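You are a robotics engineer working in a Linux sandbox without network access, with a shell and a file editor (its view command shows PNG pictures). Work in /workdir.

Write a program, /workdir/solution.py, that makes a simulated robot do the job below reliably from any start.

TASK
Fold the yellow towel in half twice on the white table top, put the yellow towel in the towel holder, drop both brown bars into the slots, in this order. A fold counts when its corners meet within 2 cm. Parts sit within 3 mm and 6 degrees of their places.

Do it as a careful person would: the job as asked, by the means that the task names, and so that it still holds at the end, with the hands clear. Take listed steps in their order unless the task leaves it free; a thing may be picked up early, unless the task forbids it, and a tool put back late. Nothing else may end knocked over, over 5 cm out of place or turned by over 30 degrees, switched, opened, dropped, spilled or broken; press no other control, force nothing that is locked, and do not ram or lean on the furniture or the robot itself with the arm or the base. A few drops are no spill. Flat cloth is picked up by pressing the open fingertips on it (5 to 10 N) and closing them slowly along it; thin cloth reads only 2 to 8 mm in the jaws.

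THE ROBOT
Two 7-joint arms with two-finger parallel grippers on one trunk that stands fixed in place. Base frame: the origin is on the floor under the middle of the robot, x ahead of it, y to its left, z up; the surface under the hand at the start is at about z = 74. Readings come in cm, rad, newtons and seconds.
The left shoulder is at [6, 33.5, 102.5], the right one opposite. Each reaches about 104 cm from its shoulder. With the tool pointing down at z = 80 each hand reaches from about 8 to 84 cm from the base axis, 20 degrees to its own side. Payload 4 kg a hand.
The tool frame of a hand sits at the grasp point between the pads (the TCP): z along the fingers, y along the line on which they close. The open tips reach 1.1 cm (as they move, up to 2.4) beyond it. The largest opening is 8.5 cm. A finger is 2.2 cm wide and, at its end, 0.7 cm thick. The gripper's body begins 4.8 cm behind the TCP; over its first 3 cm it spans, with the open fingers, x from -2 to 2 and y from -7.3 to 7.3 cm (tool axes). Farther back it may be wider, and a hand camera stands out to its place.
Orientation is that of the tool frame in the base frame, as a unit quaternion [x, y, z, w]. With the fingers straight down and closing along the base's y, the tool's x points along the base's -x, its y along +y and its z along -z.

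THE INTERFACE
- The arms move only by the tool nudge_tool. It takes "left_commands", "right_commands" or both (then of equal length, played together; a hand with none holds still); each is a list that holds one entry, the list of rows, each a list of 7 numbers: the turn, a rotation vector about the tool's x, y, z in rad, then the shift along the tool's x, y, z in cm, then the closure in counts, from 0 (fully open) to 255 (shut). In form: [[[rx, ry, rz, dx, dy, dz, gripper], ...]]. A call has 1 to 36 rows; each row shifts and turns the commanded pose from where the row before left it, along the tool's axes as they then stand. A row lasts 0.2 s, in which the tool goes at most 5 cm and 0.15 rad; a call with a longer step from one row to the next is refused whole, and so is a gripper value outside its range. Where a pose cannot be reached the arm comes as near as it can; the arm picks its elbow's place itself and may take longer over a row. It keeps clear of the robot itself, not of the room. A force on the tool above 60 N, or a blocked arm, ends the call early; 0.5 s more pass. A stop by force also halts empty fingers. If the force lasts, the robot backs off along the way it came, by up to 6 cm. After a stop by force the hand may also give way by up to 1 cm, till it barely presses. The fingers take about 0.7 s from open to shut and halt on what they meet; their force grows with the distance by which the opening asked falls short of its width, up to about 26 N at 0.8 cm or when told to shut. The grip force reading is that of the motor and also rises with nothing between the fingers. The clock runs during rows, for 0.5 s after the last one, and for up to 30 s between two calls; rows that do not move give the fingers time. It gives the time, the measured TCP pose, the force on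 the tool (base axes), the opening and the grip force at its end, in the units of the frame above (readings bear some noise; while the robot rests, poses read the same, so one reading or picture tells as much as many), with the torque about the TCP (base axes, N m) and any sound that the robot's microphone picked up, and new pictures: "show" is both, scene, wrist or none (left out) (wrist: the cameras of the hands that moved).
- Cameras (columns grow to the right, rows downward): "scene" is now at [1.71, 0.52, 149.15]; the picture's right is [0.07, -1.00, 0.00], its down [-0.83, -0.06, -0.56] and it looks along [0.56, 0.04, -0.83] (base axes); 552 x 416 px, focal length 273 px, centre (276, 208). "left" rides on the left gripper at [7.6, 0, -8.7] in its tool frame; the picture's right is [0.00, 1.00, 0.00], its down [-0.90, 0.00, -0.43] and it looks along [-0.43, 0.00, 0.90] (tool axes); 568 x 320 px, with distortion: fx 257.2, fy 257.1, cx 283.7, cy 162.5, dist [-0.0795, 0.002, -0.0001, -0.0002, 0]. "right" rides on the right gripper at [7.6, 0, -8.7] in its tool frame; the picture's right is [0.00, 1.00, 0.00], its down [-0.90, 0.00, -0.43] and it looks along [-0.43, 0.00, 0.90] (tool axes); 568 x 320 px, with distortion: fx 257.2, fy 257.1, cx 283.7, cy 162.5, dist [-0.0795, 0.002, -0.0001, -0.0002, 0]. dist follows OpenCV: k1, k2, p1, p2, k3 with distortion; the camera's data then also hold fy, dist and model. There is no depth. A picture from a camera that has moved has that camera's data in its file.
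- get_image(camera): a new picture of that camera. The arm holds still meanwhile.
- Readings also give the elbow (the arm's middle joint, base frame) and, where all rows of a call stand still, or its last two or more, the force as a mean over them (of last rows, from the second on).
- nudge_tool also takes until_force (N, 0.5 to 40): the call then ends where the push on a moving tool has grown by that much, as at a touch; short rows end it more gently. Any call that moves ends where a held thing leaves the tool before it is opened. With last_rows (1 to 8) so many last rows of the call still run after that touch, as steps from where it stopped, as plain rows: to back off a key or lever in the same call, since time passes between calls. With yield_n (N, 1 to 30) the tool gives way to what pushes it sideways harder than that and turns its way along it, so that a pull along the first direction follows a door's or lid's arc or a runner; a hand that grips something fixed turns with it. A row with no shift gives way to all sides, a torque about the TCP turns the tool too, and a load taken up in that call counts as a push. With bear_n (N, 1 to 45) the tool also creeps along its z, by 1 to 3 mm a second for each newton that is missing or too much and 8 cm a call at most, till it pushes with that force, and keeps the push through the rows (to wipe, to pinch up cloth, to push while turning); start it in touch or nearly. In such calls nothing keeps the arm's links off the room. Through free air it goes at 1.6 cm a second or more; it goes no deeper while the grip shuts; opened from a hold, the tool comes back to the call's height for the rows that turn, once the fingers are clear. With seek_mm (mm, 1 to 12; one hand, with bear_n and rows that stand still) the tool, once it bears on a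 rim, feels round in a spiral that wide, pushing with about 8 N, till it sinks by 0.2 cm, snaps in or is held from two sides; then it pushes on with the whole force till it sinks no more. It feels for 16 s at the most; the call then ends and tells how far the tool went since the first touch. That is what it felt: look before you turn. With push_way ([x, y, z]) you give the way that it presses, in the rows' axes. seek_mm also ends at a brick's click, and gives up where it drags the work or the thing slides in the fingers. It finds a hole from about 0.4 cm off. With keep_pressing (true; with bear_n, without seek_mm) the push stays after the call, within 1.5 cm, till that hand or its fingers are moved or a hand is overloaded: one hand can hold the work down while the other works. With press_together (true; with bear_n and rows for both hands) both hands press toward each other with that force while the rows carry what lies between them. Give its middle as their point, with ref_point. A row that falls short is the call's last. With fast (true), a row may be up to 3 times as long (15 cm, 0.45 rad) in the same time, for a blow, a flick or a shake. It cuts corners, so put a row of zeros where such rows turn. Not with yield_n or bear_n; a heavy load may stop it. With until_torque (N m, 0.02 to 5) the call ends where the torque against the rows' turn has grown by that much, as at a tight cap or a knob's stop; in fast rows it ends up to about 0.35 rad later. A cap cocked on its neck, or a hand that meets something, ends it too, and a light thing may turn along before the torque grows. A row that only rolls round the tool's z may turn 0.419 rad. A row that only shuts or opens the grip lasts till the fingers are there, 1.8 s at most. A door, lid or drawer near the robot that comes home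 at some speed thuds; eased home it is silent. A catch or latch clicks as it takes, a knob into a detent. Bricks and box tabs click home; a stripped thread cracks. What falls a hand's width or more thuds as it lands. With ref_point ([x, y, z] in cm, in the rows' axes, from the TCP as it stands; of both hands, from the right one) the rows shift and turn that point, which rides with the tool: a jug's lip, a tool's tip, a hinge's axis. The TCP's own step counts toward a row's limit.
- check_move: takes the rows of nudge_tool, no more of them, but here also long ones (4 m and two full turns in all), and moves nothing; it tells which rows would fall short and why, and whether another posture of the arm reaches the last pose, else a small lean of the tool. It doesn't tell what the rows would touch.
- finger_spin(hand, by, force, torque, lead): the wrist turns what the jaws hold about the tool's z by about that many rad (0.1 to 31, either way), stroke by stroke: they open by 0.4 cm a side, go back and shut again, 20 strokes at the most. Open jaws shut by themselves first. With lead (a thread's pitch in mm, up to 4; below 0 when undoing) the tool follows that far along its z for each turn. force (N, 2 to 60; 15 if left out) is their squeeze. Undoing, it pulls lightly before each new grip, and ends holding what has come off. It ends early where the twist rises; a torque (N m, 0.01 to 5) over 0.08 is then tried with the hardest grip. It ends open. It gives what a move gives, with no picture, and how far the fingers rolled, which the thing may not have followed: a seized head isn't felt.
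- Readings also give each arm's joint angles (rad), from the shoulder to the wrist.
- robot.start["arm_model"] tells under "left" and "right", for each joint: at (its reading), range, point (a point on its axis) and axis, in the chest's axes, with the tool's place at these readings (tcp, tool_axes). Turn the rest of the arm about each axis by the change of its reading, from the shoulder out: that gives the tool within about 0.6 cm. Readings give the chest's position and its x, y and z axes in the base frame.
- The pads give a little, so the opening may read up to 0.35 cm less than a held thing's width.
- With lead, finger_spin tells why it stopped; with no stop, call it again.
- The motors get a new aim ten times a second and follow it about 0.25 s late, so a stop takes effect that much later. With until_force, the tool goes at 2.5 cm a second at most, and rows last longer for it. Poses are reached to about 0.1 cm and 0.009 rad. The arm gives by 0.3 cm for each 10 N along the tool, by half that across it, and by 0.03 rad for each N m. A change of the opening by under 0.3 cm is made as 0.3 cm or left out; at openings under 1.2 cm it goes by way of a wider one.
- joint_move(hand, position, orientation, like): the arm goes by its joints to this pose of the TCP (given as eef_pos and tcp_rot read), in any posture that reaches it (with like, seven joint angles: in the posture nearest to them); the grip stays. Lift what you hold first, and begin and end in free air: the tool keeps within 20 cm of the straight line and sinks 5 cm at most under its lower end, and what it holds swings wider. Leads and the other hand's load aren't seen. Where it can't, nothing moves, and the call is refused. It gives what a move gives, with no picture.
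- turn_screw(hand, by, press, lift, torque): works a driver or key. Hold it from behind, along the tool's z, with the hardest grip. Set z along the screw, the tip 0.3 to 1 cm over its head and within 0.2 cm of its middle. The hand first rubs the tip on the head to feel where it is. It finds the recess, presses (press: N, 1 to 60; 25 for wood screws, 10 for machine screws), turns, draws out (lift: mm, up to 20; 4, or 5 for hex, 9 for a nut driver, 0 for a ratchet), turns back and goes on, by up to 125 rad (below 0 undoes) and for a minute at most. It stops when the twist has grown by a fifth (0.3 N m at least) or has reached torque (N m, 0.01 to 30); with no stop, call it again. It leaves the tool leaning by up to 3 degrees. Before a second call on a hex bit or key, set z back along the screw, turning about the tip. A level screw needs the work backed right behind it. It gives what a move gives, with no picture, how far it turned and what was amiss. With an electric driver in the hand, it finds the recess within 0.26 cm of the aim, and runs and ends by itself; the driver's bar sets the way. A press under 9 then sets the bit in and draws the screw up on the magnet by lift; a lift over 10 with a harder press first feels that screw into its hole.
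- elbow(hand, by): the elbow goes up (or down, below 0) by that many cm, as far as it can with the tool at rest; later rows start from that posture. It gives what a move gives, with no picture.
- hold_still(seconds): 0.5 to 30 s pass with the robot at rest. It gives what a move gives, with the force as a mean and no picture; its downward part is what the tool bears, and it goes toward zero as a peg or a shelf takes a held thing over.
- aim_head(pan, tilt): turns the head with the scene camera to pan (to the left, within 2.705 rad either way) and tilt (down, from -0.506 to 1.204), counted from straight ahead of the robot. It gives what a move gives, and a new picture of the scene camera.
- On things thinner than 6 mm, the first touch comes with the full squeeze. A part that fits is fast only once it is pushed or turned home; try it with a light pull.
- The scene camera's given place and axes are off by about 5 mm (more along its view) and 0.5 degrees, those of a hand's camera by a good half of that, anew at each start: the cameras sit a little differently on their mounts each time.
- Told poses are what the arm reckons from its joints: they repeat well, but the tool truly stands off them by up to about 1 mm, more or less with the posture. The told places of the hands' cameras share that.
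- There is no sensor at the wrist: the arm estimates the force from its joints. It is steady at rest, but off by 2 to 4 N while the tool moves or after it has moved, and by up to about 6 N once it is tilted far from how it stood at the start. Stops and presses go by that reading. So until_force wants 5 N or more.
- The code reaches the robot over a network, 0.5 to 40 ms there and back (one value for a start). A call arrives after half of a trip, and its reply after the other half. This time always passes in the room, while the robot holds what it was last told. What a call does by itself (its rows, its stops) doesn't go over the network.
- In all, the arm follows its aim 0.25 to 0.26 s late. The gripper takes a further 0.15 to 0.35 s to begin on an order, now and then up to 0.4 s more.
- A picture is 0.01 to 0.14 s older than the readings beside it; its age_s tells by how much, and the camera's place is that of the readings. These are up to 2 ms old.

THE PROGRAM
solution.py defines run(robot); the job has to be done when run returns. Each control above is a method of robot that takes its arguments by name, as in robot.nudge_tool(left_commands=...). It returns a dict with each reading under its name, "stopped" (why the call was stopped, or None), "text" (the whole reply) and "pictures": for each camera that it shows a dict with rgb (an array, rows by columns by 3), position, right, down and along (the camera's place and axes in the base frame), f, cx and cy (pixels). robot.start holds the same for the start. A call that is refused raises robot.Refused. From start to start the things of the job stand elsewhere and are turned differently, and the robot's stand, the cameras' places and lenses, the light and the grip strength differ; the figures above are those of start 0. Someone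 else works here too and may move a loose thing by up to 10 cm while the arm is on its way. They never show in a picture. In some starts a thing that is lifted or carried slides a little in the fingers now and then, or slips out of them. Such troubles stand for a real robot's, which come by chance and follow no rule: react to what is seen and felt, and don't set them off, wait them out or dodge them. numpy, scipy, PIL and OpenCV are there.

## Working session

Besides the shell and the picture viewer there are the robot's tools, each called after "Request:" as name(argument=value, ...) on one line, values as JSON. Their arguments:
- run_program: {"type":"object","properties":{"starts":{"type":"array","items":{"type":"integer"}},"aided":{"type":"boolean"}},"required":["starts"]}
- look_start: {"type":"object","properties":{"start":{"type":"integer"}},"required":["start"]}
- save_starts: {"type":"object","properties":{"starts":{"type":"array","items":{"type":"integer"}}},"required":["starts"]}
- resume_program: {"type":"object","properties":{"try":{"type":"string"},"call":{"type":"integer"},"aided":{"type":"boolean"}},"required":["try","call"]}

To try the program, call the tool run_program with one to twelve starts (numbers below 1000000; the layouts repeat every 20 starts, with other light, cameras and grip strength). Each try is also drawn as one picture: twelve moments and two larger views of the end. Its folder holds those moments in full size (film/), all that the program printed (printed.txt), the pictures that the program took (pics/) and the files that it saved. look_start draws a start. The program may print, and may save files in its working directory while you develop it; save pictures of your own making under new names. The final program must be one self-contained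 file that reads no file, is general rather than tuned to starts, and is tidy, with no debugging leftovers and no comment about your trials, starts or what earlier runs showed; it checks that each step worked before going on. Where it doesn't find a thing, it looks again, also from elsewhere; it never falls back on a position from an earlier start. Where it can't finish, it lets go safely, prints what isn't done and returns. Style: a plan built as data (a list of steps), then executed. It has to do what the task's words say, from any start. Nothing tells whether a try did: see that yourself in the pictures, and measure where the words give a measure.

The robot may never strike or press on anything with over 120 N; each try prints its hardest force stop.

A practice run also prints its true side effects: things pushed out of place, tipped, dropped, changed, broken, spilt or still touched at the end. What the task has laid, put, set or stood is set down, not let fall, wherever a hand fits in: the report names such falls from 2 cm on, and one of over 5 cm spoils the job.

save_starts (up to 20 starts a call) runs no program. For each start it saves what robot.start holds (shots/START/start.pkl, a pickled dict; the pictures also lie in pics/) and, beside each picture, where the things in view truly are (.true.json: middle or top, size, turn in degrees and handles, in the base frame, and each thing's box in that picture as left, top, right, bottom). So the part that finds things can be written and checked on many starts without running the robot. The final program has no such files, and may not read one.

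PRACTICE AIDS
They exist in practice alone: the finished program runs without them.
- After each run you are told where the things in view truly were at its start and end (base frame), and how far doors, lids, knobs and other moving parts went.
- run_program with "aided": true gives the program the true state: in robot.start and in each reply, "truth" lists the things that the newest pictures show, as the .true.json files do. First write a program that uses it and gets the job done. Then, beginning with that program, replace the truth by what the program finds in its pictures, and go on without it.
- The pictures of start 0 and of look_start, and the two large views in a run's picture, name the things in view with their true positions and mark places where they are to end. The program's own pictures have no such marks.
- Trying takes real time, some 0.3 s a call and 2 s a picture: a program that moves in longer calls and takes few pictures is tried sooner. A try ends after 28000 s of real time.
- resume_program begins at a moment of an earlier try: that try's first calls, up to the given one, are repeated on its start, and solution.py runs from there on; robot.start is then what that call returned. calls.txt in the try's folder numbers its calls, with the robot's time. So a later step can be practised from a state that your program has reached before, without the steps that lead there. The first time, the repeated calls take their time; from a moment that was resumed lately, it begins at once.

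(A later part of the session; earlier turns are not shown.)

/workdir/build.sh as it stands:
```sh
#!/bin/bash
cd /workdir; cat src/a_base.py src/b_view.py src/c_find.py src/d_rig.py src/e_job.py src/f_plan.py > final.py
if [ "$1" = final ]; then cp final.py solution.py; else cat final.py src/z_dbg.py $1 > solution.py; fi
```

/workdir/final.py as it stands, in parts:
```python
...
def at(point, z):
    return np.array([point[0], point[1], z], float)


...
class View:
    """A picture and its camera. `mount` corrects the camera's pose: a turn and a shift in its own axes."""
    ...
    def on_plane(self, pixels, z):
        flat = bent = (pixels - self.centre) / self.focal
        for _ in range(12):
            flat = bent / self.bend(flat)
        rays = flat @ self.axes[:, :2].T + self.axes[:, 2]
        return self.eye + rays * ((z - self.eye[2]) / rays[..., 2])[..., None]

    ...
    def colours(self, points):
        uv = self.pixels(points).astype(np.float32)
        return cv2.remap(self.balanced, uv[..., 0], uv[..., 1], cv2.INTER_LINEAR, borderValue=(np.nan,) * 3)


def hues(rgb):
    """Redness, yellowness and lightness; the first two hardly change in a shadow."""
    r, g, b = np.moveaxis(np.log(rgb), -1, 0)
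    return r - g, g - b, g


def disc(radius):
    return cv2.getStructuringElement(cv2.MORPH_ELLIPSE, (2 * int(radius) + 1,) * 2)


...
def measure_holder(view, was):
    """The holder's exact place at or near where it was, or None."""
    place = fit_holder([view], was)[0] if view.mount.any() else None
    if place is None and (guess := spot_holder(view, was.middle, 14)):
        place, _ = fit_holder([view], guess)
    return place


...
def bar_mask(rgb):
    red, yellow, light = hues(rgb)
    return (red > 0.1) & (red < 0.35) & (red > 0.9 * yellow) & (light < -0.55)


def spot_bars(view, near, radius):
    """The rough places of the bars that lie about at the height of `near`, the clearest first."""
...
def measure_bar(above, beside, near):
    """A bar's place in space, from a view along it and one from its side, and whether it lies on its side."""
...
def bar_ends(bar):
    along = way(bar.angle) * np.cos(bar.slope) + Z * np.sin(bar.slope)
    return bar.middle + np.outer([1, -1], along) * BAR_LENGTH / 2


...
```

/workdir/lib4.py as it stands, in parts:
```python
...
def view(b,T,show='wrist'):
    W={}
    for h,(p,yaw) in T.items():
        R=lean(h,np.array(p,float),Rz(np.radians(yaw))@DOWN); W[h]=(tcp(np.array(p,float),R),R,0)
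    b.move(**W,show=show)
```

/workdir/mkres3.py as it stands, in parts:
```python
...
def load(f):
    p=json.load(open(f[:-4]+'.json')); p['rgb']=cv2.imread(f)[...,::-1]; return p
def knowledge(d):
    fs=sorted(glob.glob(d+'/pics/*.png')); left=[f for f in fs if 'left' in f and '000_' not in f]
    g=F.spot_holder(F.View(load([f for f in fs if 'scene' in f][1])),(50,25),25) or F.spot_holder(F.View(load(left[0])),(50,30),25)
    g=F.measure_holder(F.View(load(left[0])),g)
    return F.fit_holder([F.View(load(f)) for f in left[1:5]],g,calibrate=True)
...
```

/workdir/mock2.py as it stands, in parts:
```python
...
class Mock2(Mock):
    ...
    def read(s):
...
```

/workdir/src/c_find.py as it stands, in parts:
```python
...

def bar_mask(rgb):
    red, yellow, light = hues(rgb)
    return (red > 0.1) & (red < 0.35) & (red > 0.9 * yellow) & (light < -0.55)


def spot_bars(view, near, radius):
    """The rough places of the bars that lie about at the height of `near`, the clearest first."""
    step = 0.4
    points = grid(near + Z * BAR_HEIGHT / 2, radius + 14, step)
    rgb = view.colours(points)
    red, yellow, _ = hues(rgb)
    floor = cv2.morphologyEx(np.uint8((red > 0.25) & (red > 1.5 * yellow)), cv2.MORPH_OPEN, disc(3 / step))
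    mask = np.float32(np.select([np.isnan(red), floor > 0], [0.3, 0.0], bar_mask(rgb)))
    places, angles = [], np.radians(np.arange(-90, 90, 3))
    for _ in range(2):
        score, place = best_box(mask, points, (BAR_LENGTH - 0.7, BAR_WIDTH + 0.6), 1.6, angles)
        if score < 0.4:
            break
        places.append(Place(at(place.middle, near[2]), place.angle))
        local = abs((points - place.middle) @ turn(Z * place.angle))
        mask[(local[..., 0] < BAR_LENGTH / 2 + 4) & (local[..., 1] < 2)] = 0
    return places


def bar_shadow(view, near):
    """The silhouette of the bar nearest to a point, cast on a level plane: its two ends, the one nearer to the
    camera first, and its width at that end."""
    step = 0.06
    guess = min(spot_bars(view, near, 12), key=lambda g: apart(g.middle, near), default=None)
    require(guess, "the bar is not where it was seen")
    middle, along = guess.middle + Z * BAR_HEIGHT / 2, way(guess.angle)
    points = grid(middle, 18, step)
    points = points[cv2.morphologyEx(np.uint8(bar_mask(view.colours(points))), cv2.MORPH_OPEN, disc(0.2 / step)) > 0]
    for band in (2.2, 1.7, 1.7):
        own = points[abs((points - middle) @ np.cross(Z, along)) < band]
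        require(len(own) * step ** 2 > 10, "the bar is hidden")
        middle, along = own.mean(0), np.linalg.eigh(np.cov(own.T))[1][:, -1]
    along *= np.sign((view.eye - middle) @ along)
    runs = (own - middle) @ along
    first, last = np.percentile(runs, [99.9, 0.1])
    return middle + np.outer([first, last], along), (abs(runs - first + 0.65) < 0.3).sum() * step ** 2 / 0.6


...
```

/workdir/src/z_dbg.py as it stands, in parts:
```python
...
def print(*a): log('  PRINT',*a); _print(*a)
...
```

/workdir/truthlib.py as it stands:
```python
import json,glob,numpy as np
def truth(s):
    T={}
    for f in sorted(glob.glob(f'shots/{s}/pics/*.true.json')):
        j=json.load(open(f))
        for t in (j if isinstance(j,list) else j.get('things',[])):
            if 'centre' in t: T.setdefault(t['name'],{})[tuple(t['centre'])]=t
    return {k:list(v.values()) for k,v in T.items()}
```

```bash
cd /workdir && cat > t38.py <<'E'
# replay of the bar measurements (pairs of left pictures at bar height) of unaided runs
import sys,glob,numpy as np,final as F
from mkres3 import load,knowledge
def pairs(d):
    fs=[f for f in sorted(glob.glob(d+'/pics/*left.png'))]; P=[load(f) for f in fs]
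    for i in range(len(fs)-1):
        a,b=P[i],P[i+1]; e=np.array(a['position'])-b['position']
        if abs(np.linalg.norm(e)-5)<0.3 and abs(e[2])<0.6 and b['position'][2]>98.0: yield fs[i][-12:-9],a,b
if __name__=='__main__':
  for d in sys.argv[1:]:
    pl,m=knowledge(d); print(d,pl.middle.round(2),np.degrees(m[:3]).round(2),m[3:].round(2))
    for n,a,b in pairs(d):
        A,B=F.View(b,m),F.View(a,m); near=A.on_plane(np.array([284.,162]),79); near=F.at((near[0],pl.middle[1]),78)
        try:
            bar,rolled=F.measure_bar(A,B,near); e=F.bar_ends(bar)-F.at(pl.middle,78)
            print(n,'eye',(A.eye-pl.middle).round(1),'ends',e.round(2).tolist(),'slope %.1f'%np.degrees(bar.slope),'ROLLED'*int(rolled))
        except F.Trouble as t: print(n,t)
E
python3 t38.py runs/109_start214 | cut -c1-150 | head -30
```

```text
runs/109_start214 [48.93 35.53 74.  ] [-0.28  0.32 -0.09] [ 0.24 -0.11  0.25]
167 eye [  5.  -14.   24.9] ends [[5.97, 12.09, 0.04], [5.99, -12.11, -0.01]] slope 0.1 
228 eye [  4.9 -13.   24.9] ends [[5.97, 12.14, 0.08], [5.99, -12.06, -0.12]] slope 0.5 
235 eye [-5.6 -8.1 24.9] ends [[-5.95, 16.78, 0.28], [-6.16, -7.42, -0.12]] slope 1.0 
243 eye [-6.5 -9.5 25. ] ends [[-6.02, 15.8, 0.05], [-5.97, -8.39, -0.7]] slope 1.8 ROLLED
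299 eye [  5.  -14.1  24.9] ends [[5.94, 12.13, 0.04], [5.96, -12.07, -0.09]] slope 0.3 
307 eye [ -5.6 -11.3  24.8] ends [[-5.97, 14.02, -0.35], [-6.32, -10.14, 0.96]] slope -3.1 
315 eye [ -6.6 -12.2  25.2] ends [[-6.07, 12.16, -0.12], [-6.04, -12.04, -0.1]] slope -0.0 
318 eye [-11.4 -14.1  24.8] ends [[-6.06, 12.15, -0.26], [-6.03, -12.05, -0.23]] slope -0.1 
321 eye [ -6.3 -14.2  24.8] ends [[-6.06, 12.14, -0.26], [-6.05, -12.06, -0.18]] slope -0.2 
337 eye [ -6.3 -14.4  24.9] ends [[-6.07, 12.1, -0.08], [-6.04, -12.1, -0.25]] slope 0.4 
356 eye [ -6.4 -14.3  24.8] ends [[-6.06, 12.12, -0.19], [-6.04, -12.08, -0.25]] slope 0.2 
373 eye [ -6.4 -14.3  24.7] ends [[-6.07, 12.07, -0.11], [-6.06, -12.13, -0.1]] slope -0.0 
390 eye [ -6.5 -13.3  24.9] ends [[-6.07, 12.13, -0.12], [-6.05, -12.07, -0.17]] slope 0.1 
403 eye [  4.9 -12.9  25. ] ends [[5.96, 12.17, 0.06], [5.97, -12.03, 0.02]] slope 0.1 
419 eye [ -6.4 -14.4  24.7] ends [[-6.06, 12.13, -0.14], [-6.05, -12.07, -0.12]] slope -0.1 
438 eye [ -6.4 -14.4  24.8] ends [[-6.05, 12.13, -0.12], [-6.06, -12.07, -0.17]] slope 0.1 
455 eye [ -6.3 -14.3  24.8] ends [[-6.05, 12.16, -0.15], [-6.04, -12.04, -0.2]] slope 0.1 
472 eye [ -6.4 -10.7  25.2] ends [[-6.07, 13.85, -0.01], [-6.02, -10.35, -0.32]] slope 0.7 
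475 eye [-11.2 -12.3  24.7] ends [[-6.06, 12.12, -0.19], [-6.01, -12.08, -0.4]] slope 0.5 
478 eye [ -6.4 -12.3  24.8] ends [[-6.01, 12.18, -0.38], [-6.01, -12.02, -0.38]] slope 0.0 
481 eye [-11.3 -14.1  24.5] ends [[-6.01, 12.15, -0.3], [-6.01, -12.05, -0.31]] slope 0.0 
484 eye [ -6.4 -14.1  24.5] ends [[-6.06, 12.15, -0.14], [-6.05, -12.05, -0.12]] slope -0.0 
497 eye [  5.  -14.   24.9] ends [[5.99, 12.16, -0.06], [5.99, -12.04, -0.13]] slope 0.2 
505 eye [ -5.6 -11.3  24.8] ends [[-6.01, 13.77, -0.19], [-6.29, -10.4, 0.82]] slope -2.4 
513 eye [ -6.7 -12.4  25.2] ends [[-6.03, 12.17, -0.27], [-6.0, -12.03, -0.29]] slope 0.1 
516 eye [-11.3 -14.2  24.7] ends [[-6.03, 12.1, -0.11], [-6.01, -12.1, -0.38]] slope 0.6 
519 eye [ -6.4 -14.1  24.6] ends [[-6.08, 12.15, 0.07], [-6.04, -12.05, -0.27]] slope 0.8 
535 eye [ -6.3 -13.4  25.1] ends [[-6.05, 12.16, -0.16], [-6.04, -12.04, -0.2]] slope 0.1 
554 eye [ -6.5 -14.4  24.8] ends [[-6.04, 12.16, -0.24], [-6.03, -12.04, -0.26]] slope 0.0 
```

```bash
cd /workdir && python3 - <<'E'
from PIL import Image
import numpy as np, final as F
from mkres3 import load,knowledge
d='runs/109_start214'; pl,m=knowledge(d)
W=Image.new('RGB',(568*2,320*3))
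for i,n in enumerate(['223','238','310']):
    p=load(f'{d}/pics/{n}_left.png'); v=F.View(p,m); W.paste(Image.fromarray(p['rgb']),(0,320*i))
    b=v.balanced; k=np.where(np.isnan(b[...,0]),80,F.bar_mask(b)*255).astype(np.uint8); W.paste(Image.fromarray(k).convert('RGB'),(568,320*i))
    print(n,[(g.middle-pl.middle).round(1) for g in F.spot_bars(v,F.at(pl.middle,78),12)])
W.resize((1420,1200),Image.LANCZOS).save('v/a.png')
E
```

```text
223 [array([6. , 1.2, 4. ]), array([-6.,  6.,  4.])]
238 [array([ 6.4, -2.4,  4. ]), array([-6.,  4.,  4.])]
310 [array([ 6.4, -3.6,  4. ]), array([-6. ,  0.8,  4. ])]
```

View /workdir/v/a.png

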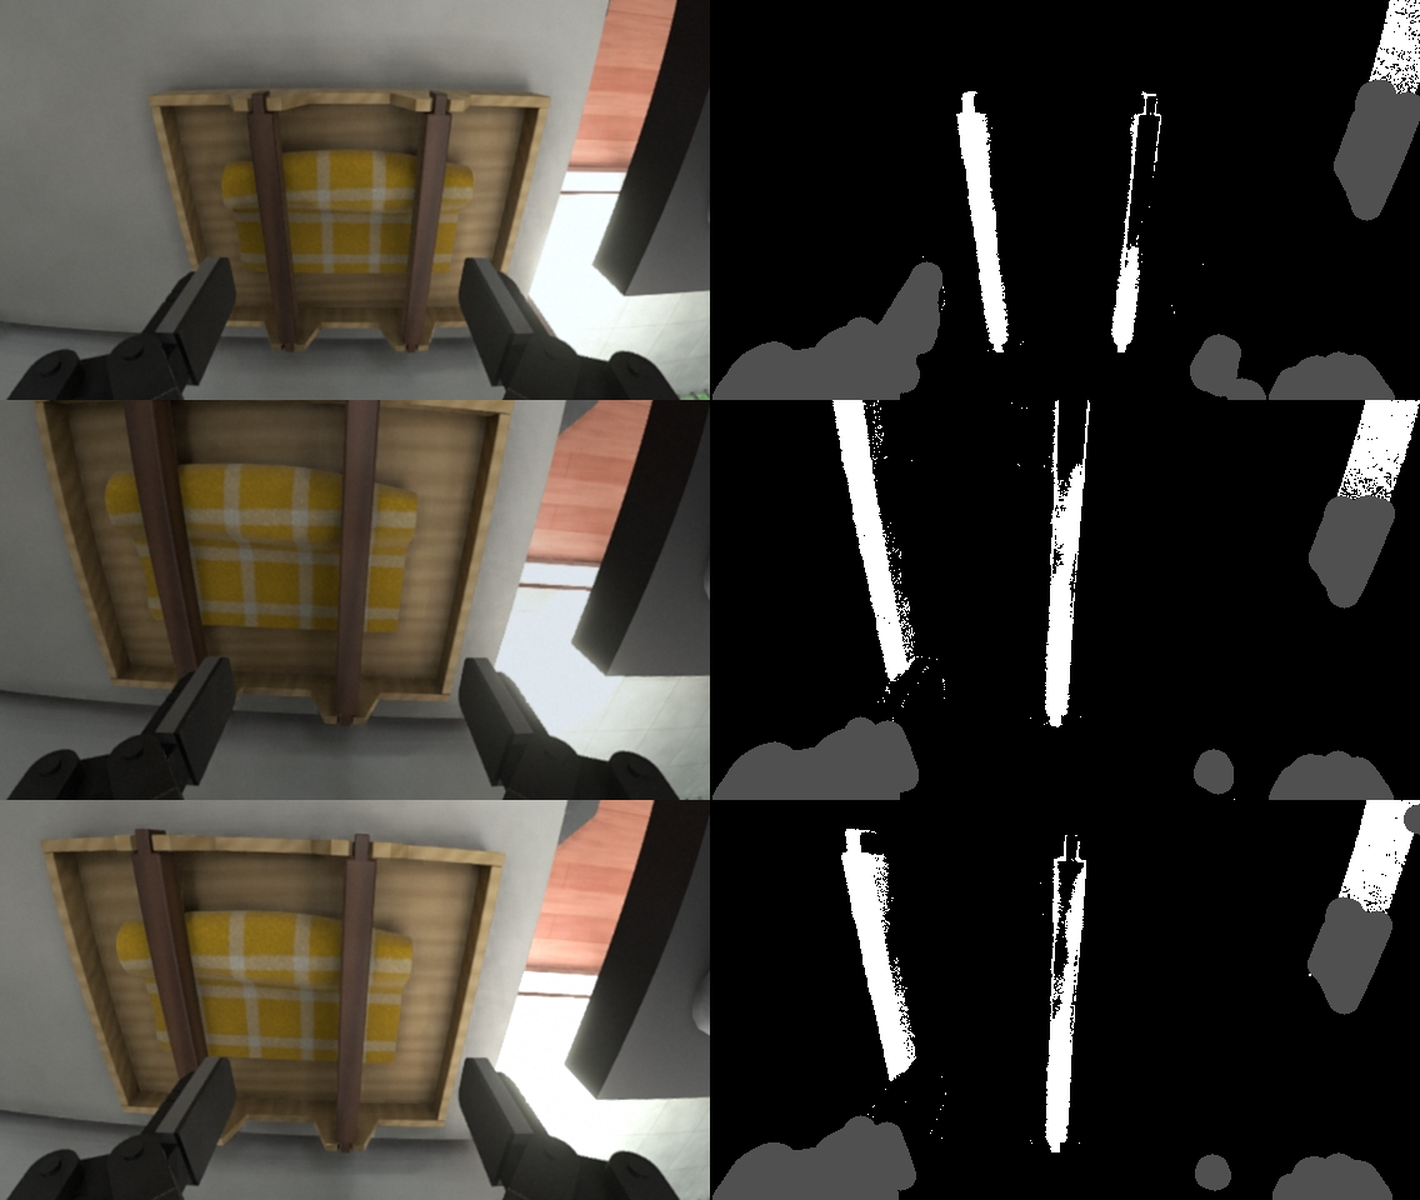

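```bash
cd /workdir && cat > t39.py <<'E'
# colours of seated bars' tops in the last pictures of whole runs
import sys,glob,numpy as np,final as F
from mkres3 import load,knowledge
from multiprocessing import Pool
def one(d):
    try:
        if 'Done.' not in open(d+'/printed.txt').read(): return None
        pl,m=knowledge(d); fs=sorted(glob.glob(d+'/pics/*left.png'))[-5:]; out=[]
        v=F.View(load(fs[0]),m); pl=F.measure_holder(v,pl) or pl
        for f in fs:
            v=F.View(load(f),m)
            for s in (1,-1):
                P=F.at(pl.middle,80)+s*6*F.X+np.linspace(-10,10,60)[:,None,None]*F.Y+np.linspace(-.3,.3,5)[None,:,None]*F.X
                c=v.colours(P).reshape(-1,3); c=c[np.isfinite(c).all(1)]
                if len(c)>150: out.append(np.array(F.hues(c)).T)
        r,y,l=np.vstack(out).T; q=[1,50,99]
        return '%s red %s yel %s red-.9y %s light %s'%(d[5:],np.percentile(r,q).round(2),np.percentile(y,q).round(2),np.percentile(r-.9*y,q).round(2),np.percentile(l,q).round(2))
    except Exception as e: return d+' '+repr(e)[:60]
if __name__=='__main__':
    ds=[d for r in sys.argv[1:] for d in sorted(glob.glob(f'runs/{r}_start*'))]
    for s in Pool(4).map(one,ds):
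        if s: print(s)
E
nproc; for r in $(grep -l "Done\." runs/*/printed.txt | cut -c6-8 | uniq); do echo -n "$r "; done; echo; OMP_NUM_THREADS=1 python3 t39.py 075 109 | cut -c1-150
```

```text
2
014 020 029 056 061 067 070 071 075 081 083 090 109 
075_start200 red [0.03 0.24 0.3 ] yel [0.04 0.13 0.2 ] red-.9y [0.01 0.12 0.17] light [-1.38 -1.05 -0.64]
075_start201 red [0.02 0.24 0.33] yel [0.02 0.13 0.23] red-.9y [-0.    0.13  0.22] light [-1.28 -0.93 -0.61]
075_start202 red [0.04 0.26 0.33] yel [0.03 0.14 0.23] red-.9y [0.01 0.12 0.2 ] light [-1.4  -1.05 -0.69]
075_start203 red [-0.02  0.24  0.31] yel [-0.05  0.11  0.19] red-.9y [-0.01  0.14  0.2 ] light [-1.29 -0.93 -0.49]
075_start204 red [0.03 0.26 0.32] yel [0.04 0.15 0.22] red-.9y [-0.    0.12  0.17] light [-1.46 -1.06 -0.66]
075_start205 red [0.03 0.25 0.32] yel [0.05 0.14 0.21] red-.9y [0.   0.13 0.18] light [-1.43 -1.03 -0.62]
075_start206 red [0.03 0.24 0.31] yel [0.04 0.13 0.21] red-.9y [0.01 0.12 0.21] light [-1.32 -0.96 -0.58]
075_start207 red [0.04 0.26 0.31] yel [0.04 0.14 0.2 ] red-.9y [0.01 0.13 0.18] light [-1.35 -1.02 -0.63]
075_start208 red [0.03 0.24 0.32] yel [0.04 0.12 0.2 ] red-.9y [0.01 0.14 0.2 ] light [-1.4  -1.04 -0.63]
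075_start209 red [0.04 0.25 0.31] yel [0.03 0.13 0.21] red-.9y [0.01 0.13 0.19] light [-1.33 -1.02 -0.65]
109_start210 red [0.02 0.25 0.31] yel [0.01 0.12 0.2 ] red-.9y [0.01 0.14 0.19] light [-1.33 -0.99 -0.58]
109_start211 red [-0.02  0.24  0.31] yel [-0.03  0.11  0.21] red-.9y [-0.02  0.13  0.2 ] light [-1.28 -1.   -0.52]
109_start212 red [0.04 0.24 0.31] yel [0.04 0.12 0.2 ] red-.9y [0.01 0.13 0.19] light [-1.36 -1.07 -0.69]
109_start213 red [0.06 0.27 0.36] yel [0.04 0.16 0.27] red-.9y [-0.01  0.12  0.24] light [-1.55 -1.1  -0.62]
109_start214 red [0.01 0.25 0.32] yel [0.01 0.14 0.22] red-.9y [-0.03  0.12  0.18] light [-1.33 -0.84 -0.37]
109_start215 red [0.05 0.25 0.31] yel [0.05 0.13 0.21] red-.9y [0.01 0.13 0.19] light [-1.35 -1.03 -0.62]
109_start216 red [0.03 0.25 0.31] yel [0.03 0.13 0.2 ] red-.9y [0.01 0.13 0.2 ] light [-1.27 -0.97 -0.6 ]
109_start217 red [0.01 0.26 0.33] yel [0.01 0.14 0.23] red-.9y [-0.01  0.13  0.21] light [-1.29 -0.93 -0.48]
109_start218 red [0.06 0.26 0.33] yel [0.06 0.15 0.21] red-.9y [0.01 0.13 0.18] light [-1.4  -1.02 -0.62]
109_start219 red [0.04 0.25 0.32] yel [0.05 0.13 0.21] red-.9y [0.   0.13 0.18] light [-1.46 -1.09 -0.63]
```

```bash
cd /workdir && cat > t40.py <<'E'
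import sys,glob,numpy as np,final as F,cv2
from mkres3 import load,knowledge
bar=[];floor=[];wood=[]
for d in sorted(glob.glob('runs/109_start*')+glob.glob('runs/075_start*')):
    pl,m=knowledge(d); fs=sorted(glob.glob(d+'/pics/*left.png'))[-5:]
    v=F.View(load(fs[0]),m); pl=F.measure_holder(v,pl) or pl
    def S(v,P):
        c=v.colours(P).reshape(-1,3); c=c[np.isfinite(c).all(1)]; return np.array(F.hues(c)).T
    for f in fs:
        v=F.View(load(f),m); o=F.at(pl.middle,0)
        for s in (1,-1): bar.append(S(v,o+80*F.Z+s*6*F.X+np.linspace(-11,0,60)[:,None,None]*F.Y+np.linspace(-.4,.4,5)[None,:,None]*F.X))
        floor.append(S(v,o+74*F.Z+np.linspace(-30,-21,30)[:,None,None]*F.X+np.linspace(-20,-10,30)[None,:,None]*F.Y))
        wood.append(S(v,o+74.8*F.Z+np.array([-12,-11,-10,-2,-1,0,1,2,11,12])[:,None,None]*F.X+np.linspace(-10.5,-8.5,30)[None,:,None]*F.Y))
for n,a in (('bar',bar),('floor',floor),('wood',wood)):
    a=np.vstack(a); print(n,len(a))
    for lo,hi in zip([-3,-1.2,-.8,-.6,-.5,-.4,-.3,-.2,0],[-1.2,-.8,-.6,-.5,-.4,-.3,-.2,0,2]):
        k=a[(a[:,2]>=lo)&(a[:,2]<hi)]
        if len(k)>20: print('  light %5.1f..%4.1f n%6d'%(lo,hi,len(k)),'red',np.percentile(k[:,0],[1,10,50,90,99]).round(2),'red-.9y',np.percentile(k[:,0]-.9*k[:,1],[1,10,50,90,99]).round(2))
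E
OMP_NUM_THREADS=1 python3 t40.py
```

```text
bar 59975
  light  -3.0..-1.2 n  4864 red [0.2  0.22 0.25 0.29 0.36] red-.9y [-0.    0.09  0.13  0.17  0.22]
  light  -1.2..-0.8 n 41187 red [0.19 0.22 0.26 0.3  0.33] red-.9y [0.06 0.1  0.13 0.17 0.2 ]
  light  -0.8..-0.6 n 12664 red [0.16 0.2  0.24 0.28 0.31] red-.9y [0.07 0.1  0.13 0.15 0.18]
  light  -0.6..-0.5 n   970 red [0.16 0.18 0.22 0.24 0.26] red-.9y [0.07 0.1  0.13 0.15 0.16]
  light  -0.5..-0.4 n   174 red [0.15 0.16 0.18 0.22 0.23] red-.9y [0.09 0.1  0.12 0.14 0.15]
  light  -0.4..-0.3 n   116 red [0.17 0.18 0.2  0.22 0.22] red-.9y [0.09 0.1  0.12 0.13 0.15]
floor 36436
  light  -3.0..-1.2 n  2808 red [-0.05  0.07  0.15  0.25  0.51] red-.9y [-0.06  0.05  0.15  0.25  0.39]
  light  -1.2..-0.8 n  5412 red [-0.1  -0.07 -0.02  0.01  0.36] red-.9y [-0.07 -0.03  0.03  0.08  0.26]
  light  -0.8..-0.6 n  1816 red [-0.09 -0.08 -0.04  0.41  0.45] red-.9y [-0.06 -0.03  0.01  0.29  0.33]
  light  -0.6..-0.5 n  1916 red [-0.09 -0.07  0.36  0.45  0.46] red-.9y [-0.04 -0.01  0.26  0.32  0.35]
  light  -0.5..-0.4 n  3095 red [-0.09 -0.05  0.38  0.44  0.46] red-.9y [-0.02  0.01  0.28  0.33  0.37]
  light  -0.4..-0.3 n  4176 red [-0.07  0.3   0.37  0.41  0.44] red-.9y [-0.01  0.23  0.28  0.33  0.35]
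  light  -0.3..-0.2 n  4361 red [-0.02  0.32  0.36  0.42  0.44] red-.9y [0.01 0.23 0.28 0.32 0.34]
  light  -0.2.. 0.0 n  7979 red [-0.02  0.3   0.34  0.4   0.42] red-.9y [0.   0.22 0.26 0.32 0.35]
  light   0.0.. 2.0 n  4873 red [0.24 0.28 0.33 0.39 0.43] red-.9y [0.19 0.23 0.25 0.29 0.32]
wood 30000
  light  -1.2..-0.8 n  1471 red [0.14 0.16 0.21 0.28 0.32] red-.9y [-0.17 -0.12 -0.03  0.15  0.18]
  light  -0.8..-0.6 n  5155 red [0.13 0.14 0.16 0.2  0.28] red-.9y [-0.18 -0.11 -0.07 -0.02  0.15]
  light  -0.6..-0.5 n  5249 red [0.13 0.14 0.16 0.18 0.2 ] red-.9y [-0.15 -0.11 -0.08 -0.05 -0.02]
  light  -0.5..-0.4 n  6920 red [0.13 0.14 0.16 0.18 0.2 ] red-.9y [-0.15 -0.11 -0.08 -0.05 -0.03]
  light  -0.4..-0.3 n  6710 red [0.13 0.15 0.16 0.18 0.2 ] red-.9y [-0.14 -0.11 -0.08 -0.06 -0.03]
  light  -0.3..-0.2 n  3410 red [0.13 0.14 0.16 0.18 0.2 ] red-.9y [-0.19 -0.11 -0.08 -0.06 -0.04]
  light  -0.2.. 0.0 n   918 red [0.12 0.13 0.16 0.18 0.19] red-.9y [-0.14 -0.11 -0.08 -0.06 -0.04]
  light   0.0.. 2.0 n   160 red [0.12 0.14 0.16 0.18 0.19] red-.9y [-0.13 -0.08 -0.06 -0.05 -0.04]
```

```bash
cd /workdir && python3 - <<'E'
s=open('src/c_find.py').read()
old=s[s.index("def bar_mask(rgb):"):s.index("def spot_bars(")]
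new='''def bar_mask(rgb):
    """Dark brown, or the paler brown of a glare on it; the floor is redder at the same lightness."""
    red, yellow, light = hues(rgb)
    return (red > 0.1) & (red > 0.9 * yellow) & ((red < 0.35) & (light < -0.55) | (red < 0.26) & (light < -0.15))


'''
open('src/c_find.py','w').write(s.replace(old,new))
E
./build.sh final; cp final_v2.py old2.py; cat > t41.py <<'E'
import sys,glob,numpy as np,final as F,old2 as O
from mkres3 import load,knowledge
from t38 import pairs
from multiprocessing import Pool
def one(d):
    pl,m=knowledge(d); out=[]; n=0; D=[]
    for k,a,b in pairs(d):
        right=False; r=[]
        for G in (O,F):
            A,B=G.View(b,m),G.View(a,m); near=A.on_plane(np.array([284.,175]),75); z=78 if abs(near[1]-pl.middle[1])<9 else 74
            near=A.on_plane(np.array([284.,175]),z+1)
            try: r.append(G.measure_bar(A,B,F.at(near,z)))
            except G.Trouble as t: r.append(None)
        if None in r:
            if r[0] or r[1]: out.append('  %s %s'%(k,r))
            continue
        e=F.bar_ends(r[1][0])-F.bar_ends(r[0][0]); D.append(abs(e).max())
        if abs(e).max()>0.3 or r[0][1]!=r[1][1]: out.append('  %s old %s %s new %s %s'%(k,(F.bar_ends(r[0][0])-F.at(pl.middle,z)).round(1).tolist(),r[0][1],(F.bar_ends(r[1][0])-F.at(pl.middle,z)).round(1).tolist(),r[1][1]))
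    for f in sorted(glob.glob(d+'/pics/*scene.png')):
        g=[[(p.middle[:2].round(0).tolist()) for p in G.spot_bars(G.View(load(f)),F.at(pl.middle+[0,-45,0],74),42)] for G in (O,F)]
        if len(g[0])!=len(g[1]) or (g[0] and abs(np.array(sorted(g[0],key=lambda p:p[1]))-sorted(g[1],key=lambda p:p[1])).max()>2): out.append('  %s %s'%(f[-13:],g))
    return '%s n %d median diff %.2f\n'%(d[5:],len(D),np.median(D))+''.join(o+'\n' for o in out)
if __name__=='__main__':
    for s in Pool(2).map(one,[d for r in sys.argv[1:] for d in sorted(glob.glob(f'runs/{r}_start*'))]): print(s,end='')
E
OMP_NUM_THREADS=1 timeout 570 python3 t41.py 075 109 | cut -c1-170
```

```text
075_start200 n 3 median diff 0.06
075_start201 n 4 median diff 0.06
075_start202 n 3 median diff 0.03
075_start203 n 5 median diff 0.01
075_start204 n 3 median diff 0.12
  180_scene.png [[[42.0, -40.0], [54.0, 32.0]], [[42.0, -40.0], [21.0, -59.0]]]
075_start205 n 15 median diff 1.18
  191 old [[5.8, 13.5, 2.2], [6.3, -10.6, -0.3]] False new [[5.9, 12.3, 1.9], [6.2, -11.8, 0.1]] False
  198 old [[5.8, 13.5, 2.5], [6.2, -10.6, -0.2]] False new [[5.9, 12.3, 2.2], [6.1, -11.8, 0.1]] False
  201 old [[5.8, 12.3, 2.3], [6.3, -11.8, -0.4]] False new [[5.9, 12.3, 2.1], [6.2, -11.8, 0.0]] False
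  206 old [[5.8, 13.5, 2.4], [6.2, -10.5, -0.2]] False new [[5.9, 12.3, 2.1], [6.1, -11.8, 0.1]] False
  254 old [[5.8, 13.4, 2.5], [6.3, -10.7, -0.2]] False new [[5.9, 12.3, 2.2], [6.1, -11.9, 0.3]] False
  261 old [[5.8, 13.4, 2.4], [6.2, -10.7, -0.1]] False new [[5.8, 12.3, 2.1], [6.1, -11.8, 0.1]] False
  264 old [[5.8, 12.2, 2.3], [6.2, -11.9, -0.2]] False new [[5.8, 12.2, 2.1], [6.1, -11.9, 0.1]] False
  269 old [[5.8, 13.4, 2.4], [6.2, -10.7, -0.1]] False new [[5.8, 12.3, 2.2], [6.1, -11.8, 0.2]] False
  317 old [[5.9, 13.6, 2.3], [6.3, -10.4, -0.4]] False new [[6.0, 12.2, 1.9], [6.1, -11.9, 0.0]] False
  323 old [[5.9, 13.4, 2.3], [6.2, -10.7, -0.3]] False new [[6.0, 12.2, 2.0], [6.1, -11.9, 0.0]] False
  326 old [[5.9, 12.2, 2.3], [6.2, -11.9, -0.3]] False new [[6.0, 12.2, 2.1], [6.1, -11.9, 0.1]] False
  331 old [[5.9, 13.4, 2.4], [6.2, -10.7, -0.0]] False new [[5.9, 12.2, 2.2], [6.1, -11.9, 0.2]] False
075_start206 n 3 median diff 0.11
075_start207 n 3 median diff 0.12
075_start208 n 4 median diff 0.23
  201 old [[5.9, 12.6, 0.2], [5.9, -11.6, 0.0]] False new [[5.9, 12.1, 0.2], [5.9, -12.1, 0.0]] False
  259 old [[5.9, 12.5, 0.2], [5.9, -11.7, 0.0]] False new [[5.9, 12.1, 0.2], [5.9, -12.1, 0.1]] False
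075_start209 n 3 median diff 0.06
109_start210 n 5 median diff 0.12
109_start211 n 4 median diff 0.06
109_start212 n 3 median diff 0.06
109_start213 n 3 median diff 0.02
  168 old [[5.9, 13.1, 0.0], [6.0, -11.1, 0.0]] True new [[5.9, 12.1, -0.0], [6.0, -12.1, 0.1]] False
  174_scene.png [[[52.0, -41.0], [58.0, 30.0]], [[52.0, -41.0], [23.0, -57.0]]]
109_start214 n 35 median diff 0.12
  235 old [[-6.0, 16.8, 0.3], [-6.2, -7.4, -0.2]] False new [[-6.1, 13.5, 0.1], [-6.1, -10.7, 0.0]] True
  243 old [[-6.0, 15.7, 0.1], [-6.0, -8.5, -0.7]] True new [[-6.0, 12.3, -0.1], [-6.0, -11.9, -0.2]] False
  307 old [[-6.0, 14.0, -0.4], [-6.3, -10.2, 1.0]] False new [[-6.1, 12.1, 0.0], [-6.1, -12.1, 0.1]] False
  472 old [[-6.1, 13.9, 0.0], [-6.0, -10.3, -0.3]] False new [[-6.1, 12.1, -0.1], [-6.1, -12.1, -0.1]] False
  505 old [[-6.0, 13.7, -0.2], [-6.3, -10.4, 0.8]] False new [[-6.1, 12.1, -0.0], [-6.1, -12.1, 0.2]] False
  326_scene.png [[[45.0, 37.0]], [[45.0, 37.0], [17.0, 35.0]]]
  360_scene.png [[[45.0, 35.0]], [[45.0, 35.0], [17.0, 37.0]]]
  362_scene.png [[[45.0, 35.0]], [[45.0, 35.0], [17.0, 37.0]]]
  377_scene.png [[[45.0, 37.0]], [[45.0, 37.0], [17.0, 35.0]]]
  379_scene.png [[[45.0, 37.0]], [[45.0, 37.0], [17.0, 35.0]]]
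  442_scene.png [[[45.0, 35.0]], [[45.0, 38.0], [17.0, 35.0]]]
  444_scene.png [[[45.0, 35.0]], [[45.0, 35.0], [17.0, 37.0]]]
  459_scene.png [[[45.0, 35.0]], [[45.0, 35.0], [17.0, 35.0]]]
  461_scene.png [[[45.0, 35.0]], [[45.0, 36.0], [17.0, 35.0]]]
  524_scene.png [[[45.0, 36.0]], [[45.0, 36.0], [17.0, 35.0]]]
  558_scene.png [[[45.0, 35.0]], [[45.0, 35.0], [17.0, 37.0]]]
  560_scene.png [[[45.0, 36.0]], [[45.0, 36.0], [17.0, 37.0]]]
  575_scene.png [[[45.0, 35.0]], [[45.0, 37.0], [17.0, 35.0]]]
  577_scene.png [[[45.0, 35.0]], [[45.0, 37.0], [17.0, 35.0]]]
109_start215 n 3 median diff 0.02
109_start216 n 7 median diff 0.12
109_start217 n 3 median diff 0.06
109_start218 n 4 median diff 0.72
  169 old [[5.9, 13.1, 0.0], [6.1, -11.1, 0.0]] True new [[5.9, 12.2, -0.0], [6.0, -12.0, 0.1]] False
  199 old [[5.8, 12.8, 0.2], [6.0, -11.4, 0.2]] False new [[5.8, 12.2, 0.2], [6.0, -12.0, 0.2]] False
  257 old [[5.8, 12.9, 0.2], [6.0, -11.3, 0.1]] True new [[5.9, 12.2, 0.2], [6.0, -12.0, 0.1]] False
  265 old [[-6.1, 12.9, 0.1], [-6.0, -11.3, 0.2]] False new [[-6.1, 12.2, 0.1], [-6.0, -12.0, 0.2]] False
109_start219 n 3 median diff 0.06
```

```bash
cd /workdir && cat runs/075_start205/printed.txt; python3 - <<'E'
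from PIL import Image
import numpy as np, final as F
from mkres3 import load,knowledge
W=Image.new('RGB',(552*2+568,416*2))
for i,f in enumerate(['runs/109_start214/pics/360_scene.png','runs/109_start213/pics/174_scene.png']):
    p=load(f); v=F.View(p); W.paste(Image.fromarray(p['rgb']),(0,416*i))
    b=v.balanced; r,y,l=F.hues(b); k=np.where(np.isnan(b[...,0]),80,F.bar_mask(b)*255).astype(np.uint8); K=np.dstack([k,k*((l<-.55)|np.isnan(l)),k*((l<-.55)|np.isnan(l))]).astype(np.uint8); W.paste(Image.fromarray(K),(552,416*i))
for i,n in enumerate(['191','194']):
    try: W.paste(Image.open(f'runs/075_start205/pics/{n}_left.png'),(1104,416*i))
    except Exception as e: print(e)
W.save('v/a.png')
E
```

```text
set one bar into its slots: the fingers met something
Done.
```

View /workdir/v/a.png

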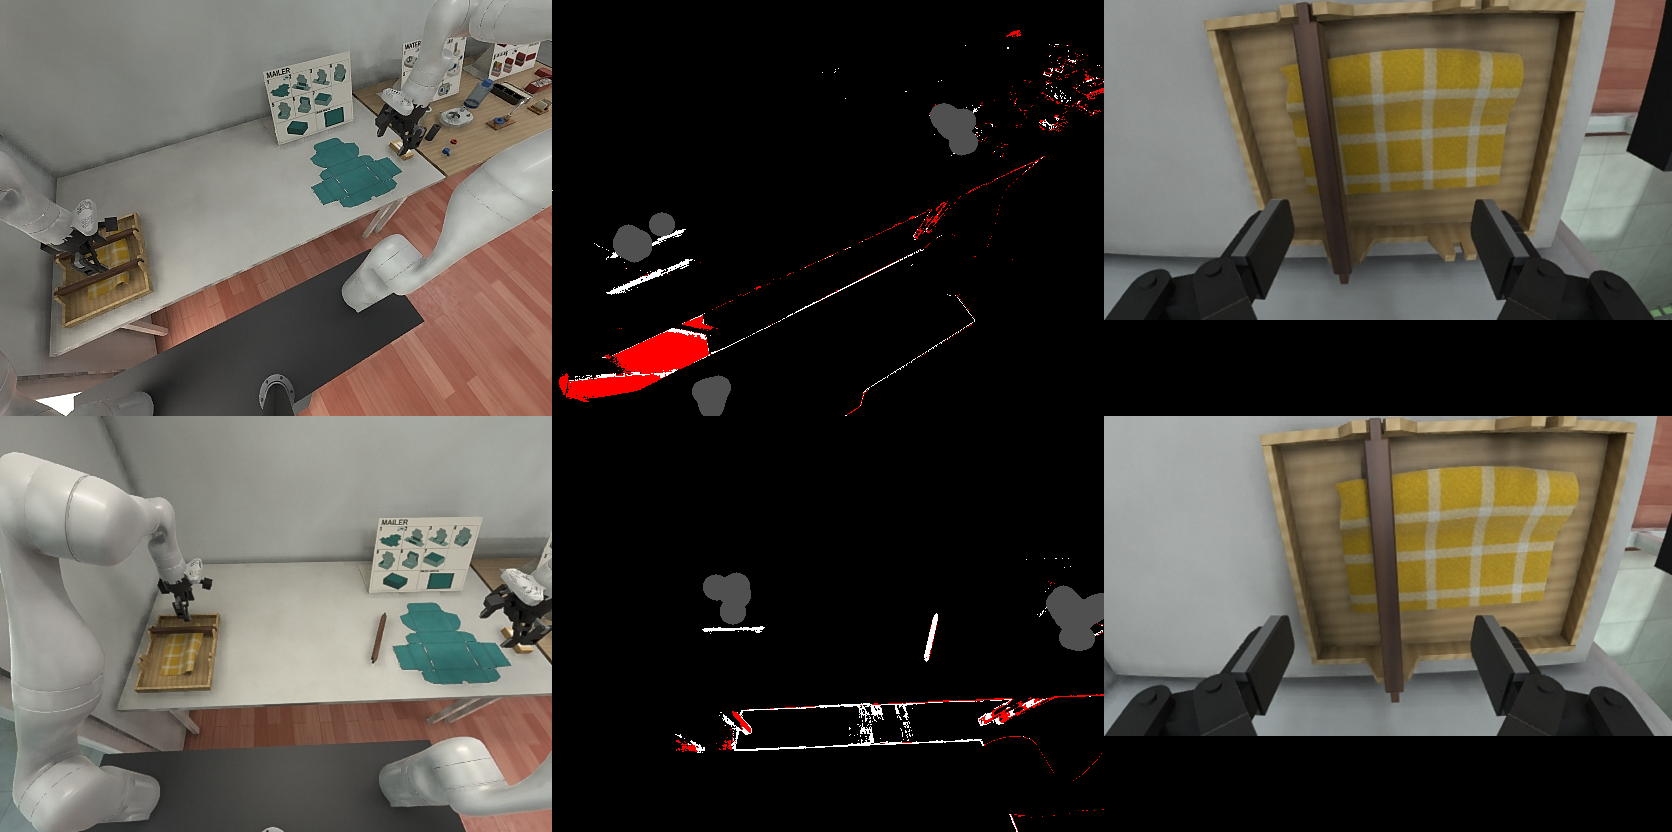

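```bash
cd /workdir && python3 - <<'E'
s=open('src/c_find.py').read()
old=s[s.index("def bar_mask(rgb):"):s.index("def spot_bars(")]
new='''def bar_mask(rgb):
    """1 on dark brown; less on the paler brown of a glare, which things lit by the red floor share; else 0."""
    red, yellow, light = hues(rgb)
    dark, pale = (red < 0.35) & (light < -0.55), (red < 0.26) & (light < -0.15)
    return np.select([dark, pale], [1.0, 0.35]) * ((red > 0.1) & (red > 0.9 * yellow))


'''
s=s.replace(old,new)
s=s.replace("    points = points[cv2.morphologyEx(np.uint8(bar_mask(view.colours(points))), cv2.MORPH_OPEN, disc(0.2 / step)) > 0]\n","    brown = np.uint8(bar_mask(view.colours(points)) > 0)\n    points = points[cv2.morphologyEx(brown, cv2.MORPH_OPEN, disc(0.2 / step)) > 0]\n")
open('src/c_find.py','w').write(s)
E
./build.sh final; sed -i "s/ and b\['position'\]\[2\]>98.0:/:/" t38.py; cat >> t41.py <<'E'
E
python3 - <<'E'
s=open('/workdir/t41.py').read()
s=s.replace("    return '%s n","""    for f in sorted(glob.glob(d+'/pics/*left.png')):
        p=load(f)
        if abs(p['position'][1]-pl.middle[1]+15)<3 and abs(p['position'][0]-pl.middle[0])<2.5 and p['position'][2]>100 and int(f[-12:-9])>105:
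            g=[[((q.middle-pl.middle)[:2].round(0).tolist()) for q in G.spot_bars(G.View(p,m),F.at(pl.middle,78),12)] for G in (O,F)]
            if len(g[0])!=len(g[1]) or (g[1] and abs(np.array(g[1])[:,1]).max()>2): out.append('  %s %s'%(f[-12:],g))
    return '%s n""").replace("abs(e).max()>0.3 or","abs(e).max()>0.3 and not(k>'190' and '205' in d and z==78) or")
open('/workdir/t41.py','w').write(s)
E
OMP_NUM_THREADS=1 timeout 575 python3 t41.py 075 109 | cut -c1-170
```

```text
075_start200 n 5 median diff 0.01
  216_left.png [[[1.0, 10.0]], [[1.0, 10.0]]]
075_start201 n 6 median diff 0.06
075_start202 n 5 median diff 0.03
075_start203 n 9 median diff 0.02
075_start204 n 5 median diff 0.12
075_start205 n 21 median diff 0.41
  187_left.png [[[6.0, 4.0]], [[6.0, 4.0]]]
  198_left.png [[[6.0, 3.0]], [[6.0, 3.0]]]
  206_left.png [[[6.0, 3.0]], [[6.0, 3.0]]]
  250_left.png [[[6.0, 3.0]], [[6.0, 3.0]]]
  261_left.png [[[6.0, 3.0]], [[6.0, 3.0]]]
  269_left.png [[[6.0, 3.0]], [[6.0, 3.0]]]
  312_left.png [[[6.0, 4.0]], [[6.0, 4.0]]]
  323_left.png [[[6.0, 3.0]], [[6.0, 3.0]]]
  331_left.png [[[6.0, 4.0]], [[6.0, 4.0]]]
  425_left.png [[[1.0, 11.0], [6.0, -1.0]], [[1.0, 11.0], [6.0, -1.0]]]
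075_start206 n 6 median diff 0.02
075_start207 n 6 median diff 0.01
075_start208 n 6 median diff 0.03
  201 old [[5.9, 12.6, 0.2], [5.9, -11.6, 0.0]] False new [[5.9, 12.1, 0.2], [5.9, -12.1, 0.0]] False
  259 old [[5.9, 12.5, 0.2], [5.9, -11.7, 0.0]] False new [[5.9, 12.1, 0.2], [5.9, -12.1, 0.1]] False
075_start209 n 5 median diff 0.06
109_start210 n 12 median diff 0.02
  259_left.png [[[4.0, -15.0]], [[4.0, -15.0]]]
  400_left.png [[[-0.0, -3.0], [6.0, -3.0]], [[0.0, 12.0], [6.0, -3.0]]]
109_start211 n 6 median diff 0.06
109_start212 n 5 median diff 0.01
109_start213 n 5 median diff 0.01
  168 old [[5.9, 13.1, 0.0], [6.0, -11.1, 0.0]] True new [[5.9, 12.1, -0.0], [6.0, -12.1, 0.1]] False
  216_left.png [[[-0.0, 11.0], [6.0, -3.0]], [[-0.0, 11.0], [6.0, -3.0]]]
109_start214 n 51 median diff 0.08
  235 old [[-6.0, 16.8, 0.3], [-6.2, -7.4, -0.2]] False new [[-6.1, 13.5, 0.1], [-6.1, -10.7, 0.0]] True
  243 old [[-6.0, 15.7, 0.1], [-6.0, -8.5, -0.7]] True new [[-6.0, 12.3, -0.1], [-6.0, -11.9, -0.2]] False
  307 old [[-6.0, 14.0, -0.4], [-6.3, -10.2, 1.0]] False new [[-6.1, 12.1, 0.0], [-6.1, -12.1, 0.1]] False
  384 old [[-6.1, 13.0, 0.0], [-6.1, -11.2, 0.0]] False new [[-6.1, 12.1, 0.0], [-6.1, -12.1, 0.0]] False
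  466 old [[-6.1, 12.8, 0.1], [-6.1, -11.4, 0.2]] False new [[-6.1, 12.1, -0.0], [-6.1, -12.1, 0.1]] False
  472 old [[-6.1, 13.9, 0.0], [-6.0, -10.3, -0.3]] False new [[-6.1, 12.1, -0.1], [-6.1, -12.1, -0.1]] False
  505 old [[-6.0, 13.7, -0.2], [-6.3, -10.4, 0.8]] False new [[-6.1, 12.1, -0.0], [-6.1, -12.1, 0.2]] False
  529 old [[-6.1, 12.8, 0.2], [-6.1, -11.4, 0.2]] False new [[-6.1, 12.1, -0.0], [-6.1, -12.1, 0.1]] False
  442_scene.png [[[45.0, 35.0]], [[45.0, 38.0]]]
  214_left.png [[[0.0, 10.0], [6.0, -3.0]], [[0.0, 10.0], [6.0, -3.0]]]
  286_left.png [[[1.0, 10.0], [6.0, -2.0]], [[1.0, 10.0], [6.0, -2.0]]]
  399_left.png [[[6.0, 0.0]], [[6.0, 0.0], [-6.0, 2.0]]]
109_start215 n 5 median diff 0.00
  157_left.png [[[-0.0, 10.0]], [[-0.0, 10.0]]]
  219_left.png [[[-0.0, 10.0], [6.0, -3.0]], [[-0.0, 10.0], [6.0, -3.0]]]
109_start216 n 10 median diff 0.09
109_start217 n 5 median diff 0.06
109_start218 n 6 median diff 0.63
  169 old [[5.9, 13.1, 0.0], [6.1, -11.1, 0.0]] True new [[5.9, 12.2, -0.0], [6.0, -12.0, 0.1]] False
  199 old [[5.8, 12.8, 0.2], [6.0, -11.4, 0.2]] False new [[5.8, 12.2, 0.2], [6.0, -12.0, 0.2]] False
  257 old [[5.8, 12.9, 0.2], [6.0, -11.3, 0.1]] True new [[5.9, 12.2, 0.2], [6.0, -12.0, 0.1]] False
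  265 old [[-6.1, 12.9, 0.1], [-6.0, -11.3, 0.2]] False new [[-6.1, 12.2, 0.1], [-6.0, -12.0, 0.2]] False
109_start219 n 7 median diff 0.01
```

```bash
cd /workdir && awk 'length>120' solution.py | head; wc -l solution.py; python3 mock2.py 0 7 2 2>&1 | tail -20; cp solution.py final_v3.py; diff final_v2.py final_v3.py
```

```text
1106 solution.py
Done.
0 [59.  35.5] t 278 calls 207 [[6.02, 0.04, 2.39], [-5.99, -0.0, 2.39]] fold_twice[c11 ey0 l4:0.3 t25] stow_towel[c12 ey3 l6:0.4 t43]
Done.
7 [54.  25.5] t 278 calls 207 [[6.01, 0.01, 2.39], [-5.99, -0.08, 2.39]]
Done.
2 [39.  35.5] t 279 calls 207 [[6.01, -0.03, 2.39], [-6.0, 0.0, 2.39]] slot_bar[c21 ey-0 l4:0.1 t7]
327a328
>     """1 on dark brown; less on the paler brown of a glare, which things lit by the red floor share; else 0."""
329c330,331
<     return (red > 0.1) & (red < 0.35) & (red > 0.9 * yellow) & (light < -0.55)
---
>     dark, pale = (red < 0.35) & (light < -0.55), (red < 0.26) & (light < -0.15)
>     return np.select([dark, pale], [1.0, 0.35]) * ((red > 0.1) & (red > 0.9 * yellow))
359c361,362
<     points = points[cv2.morphologyEx(np.uint8(bar_mask(view.colours(points))), cv2.MORPH_OPEN, disc(0.2 / step)) > 0]
---
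>     brown = np.uint8(bar_mask(view.colours(points)) > 0)
>     points = points[cv2.morphologyEx(brown, cv2.MORPH_OPEN, disc(0.2 / step)) > 0]
```

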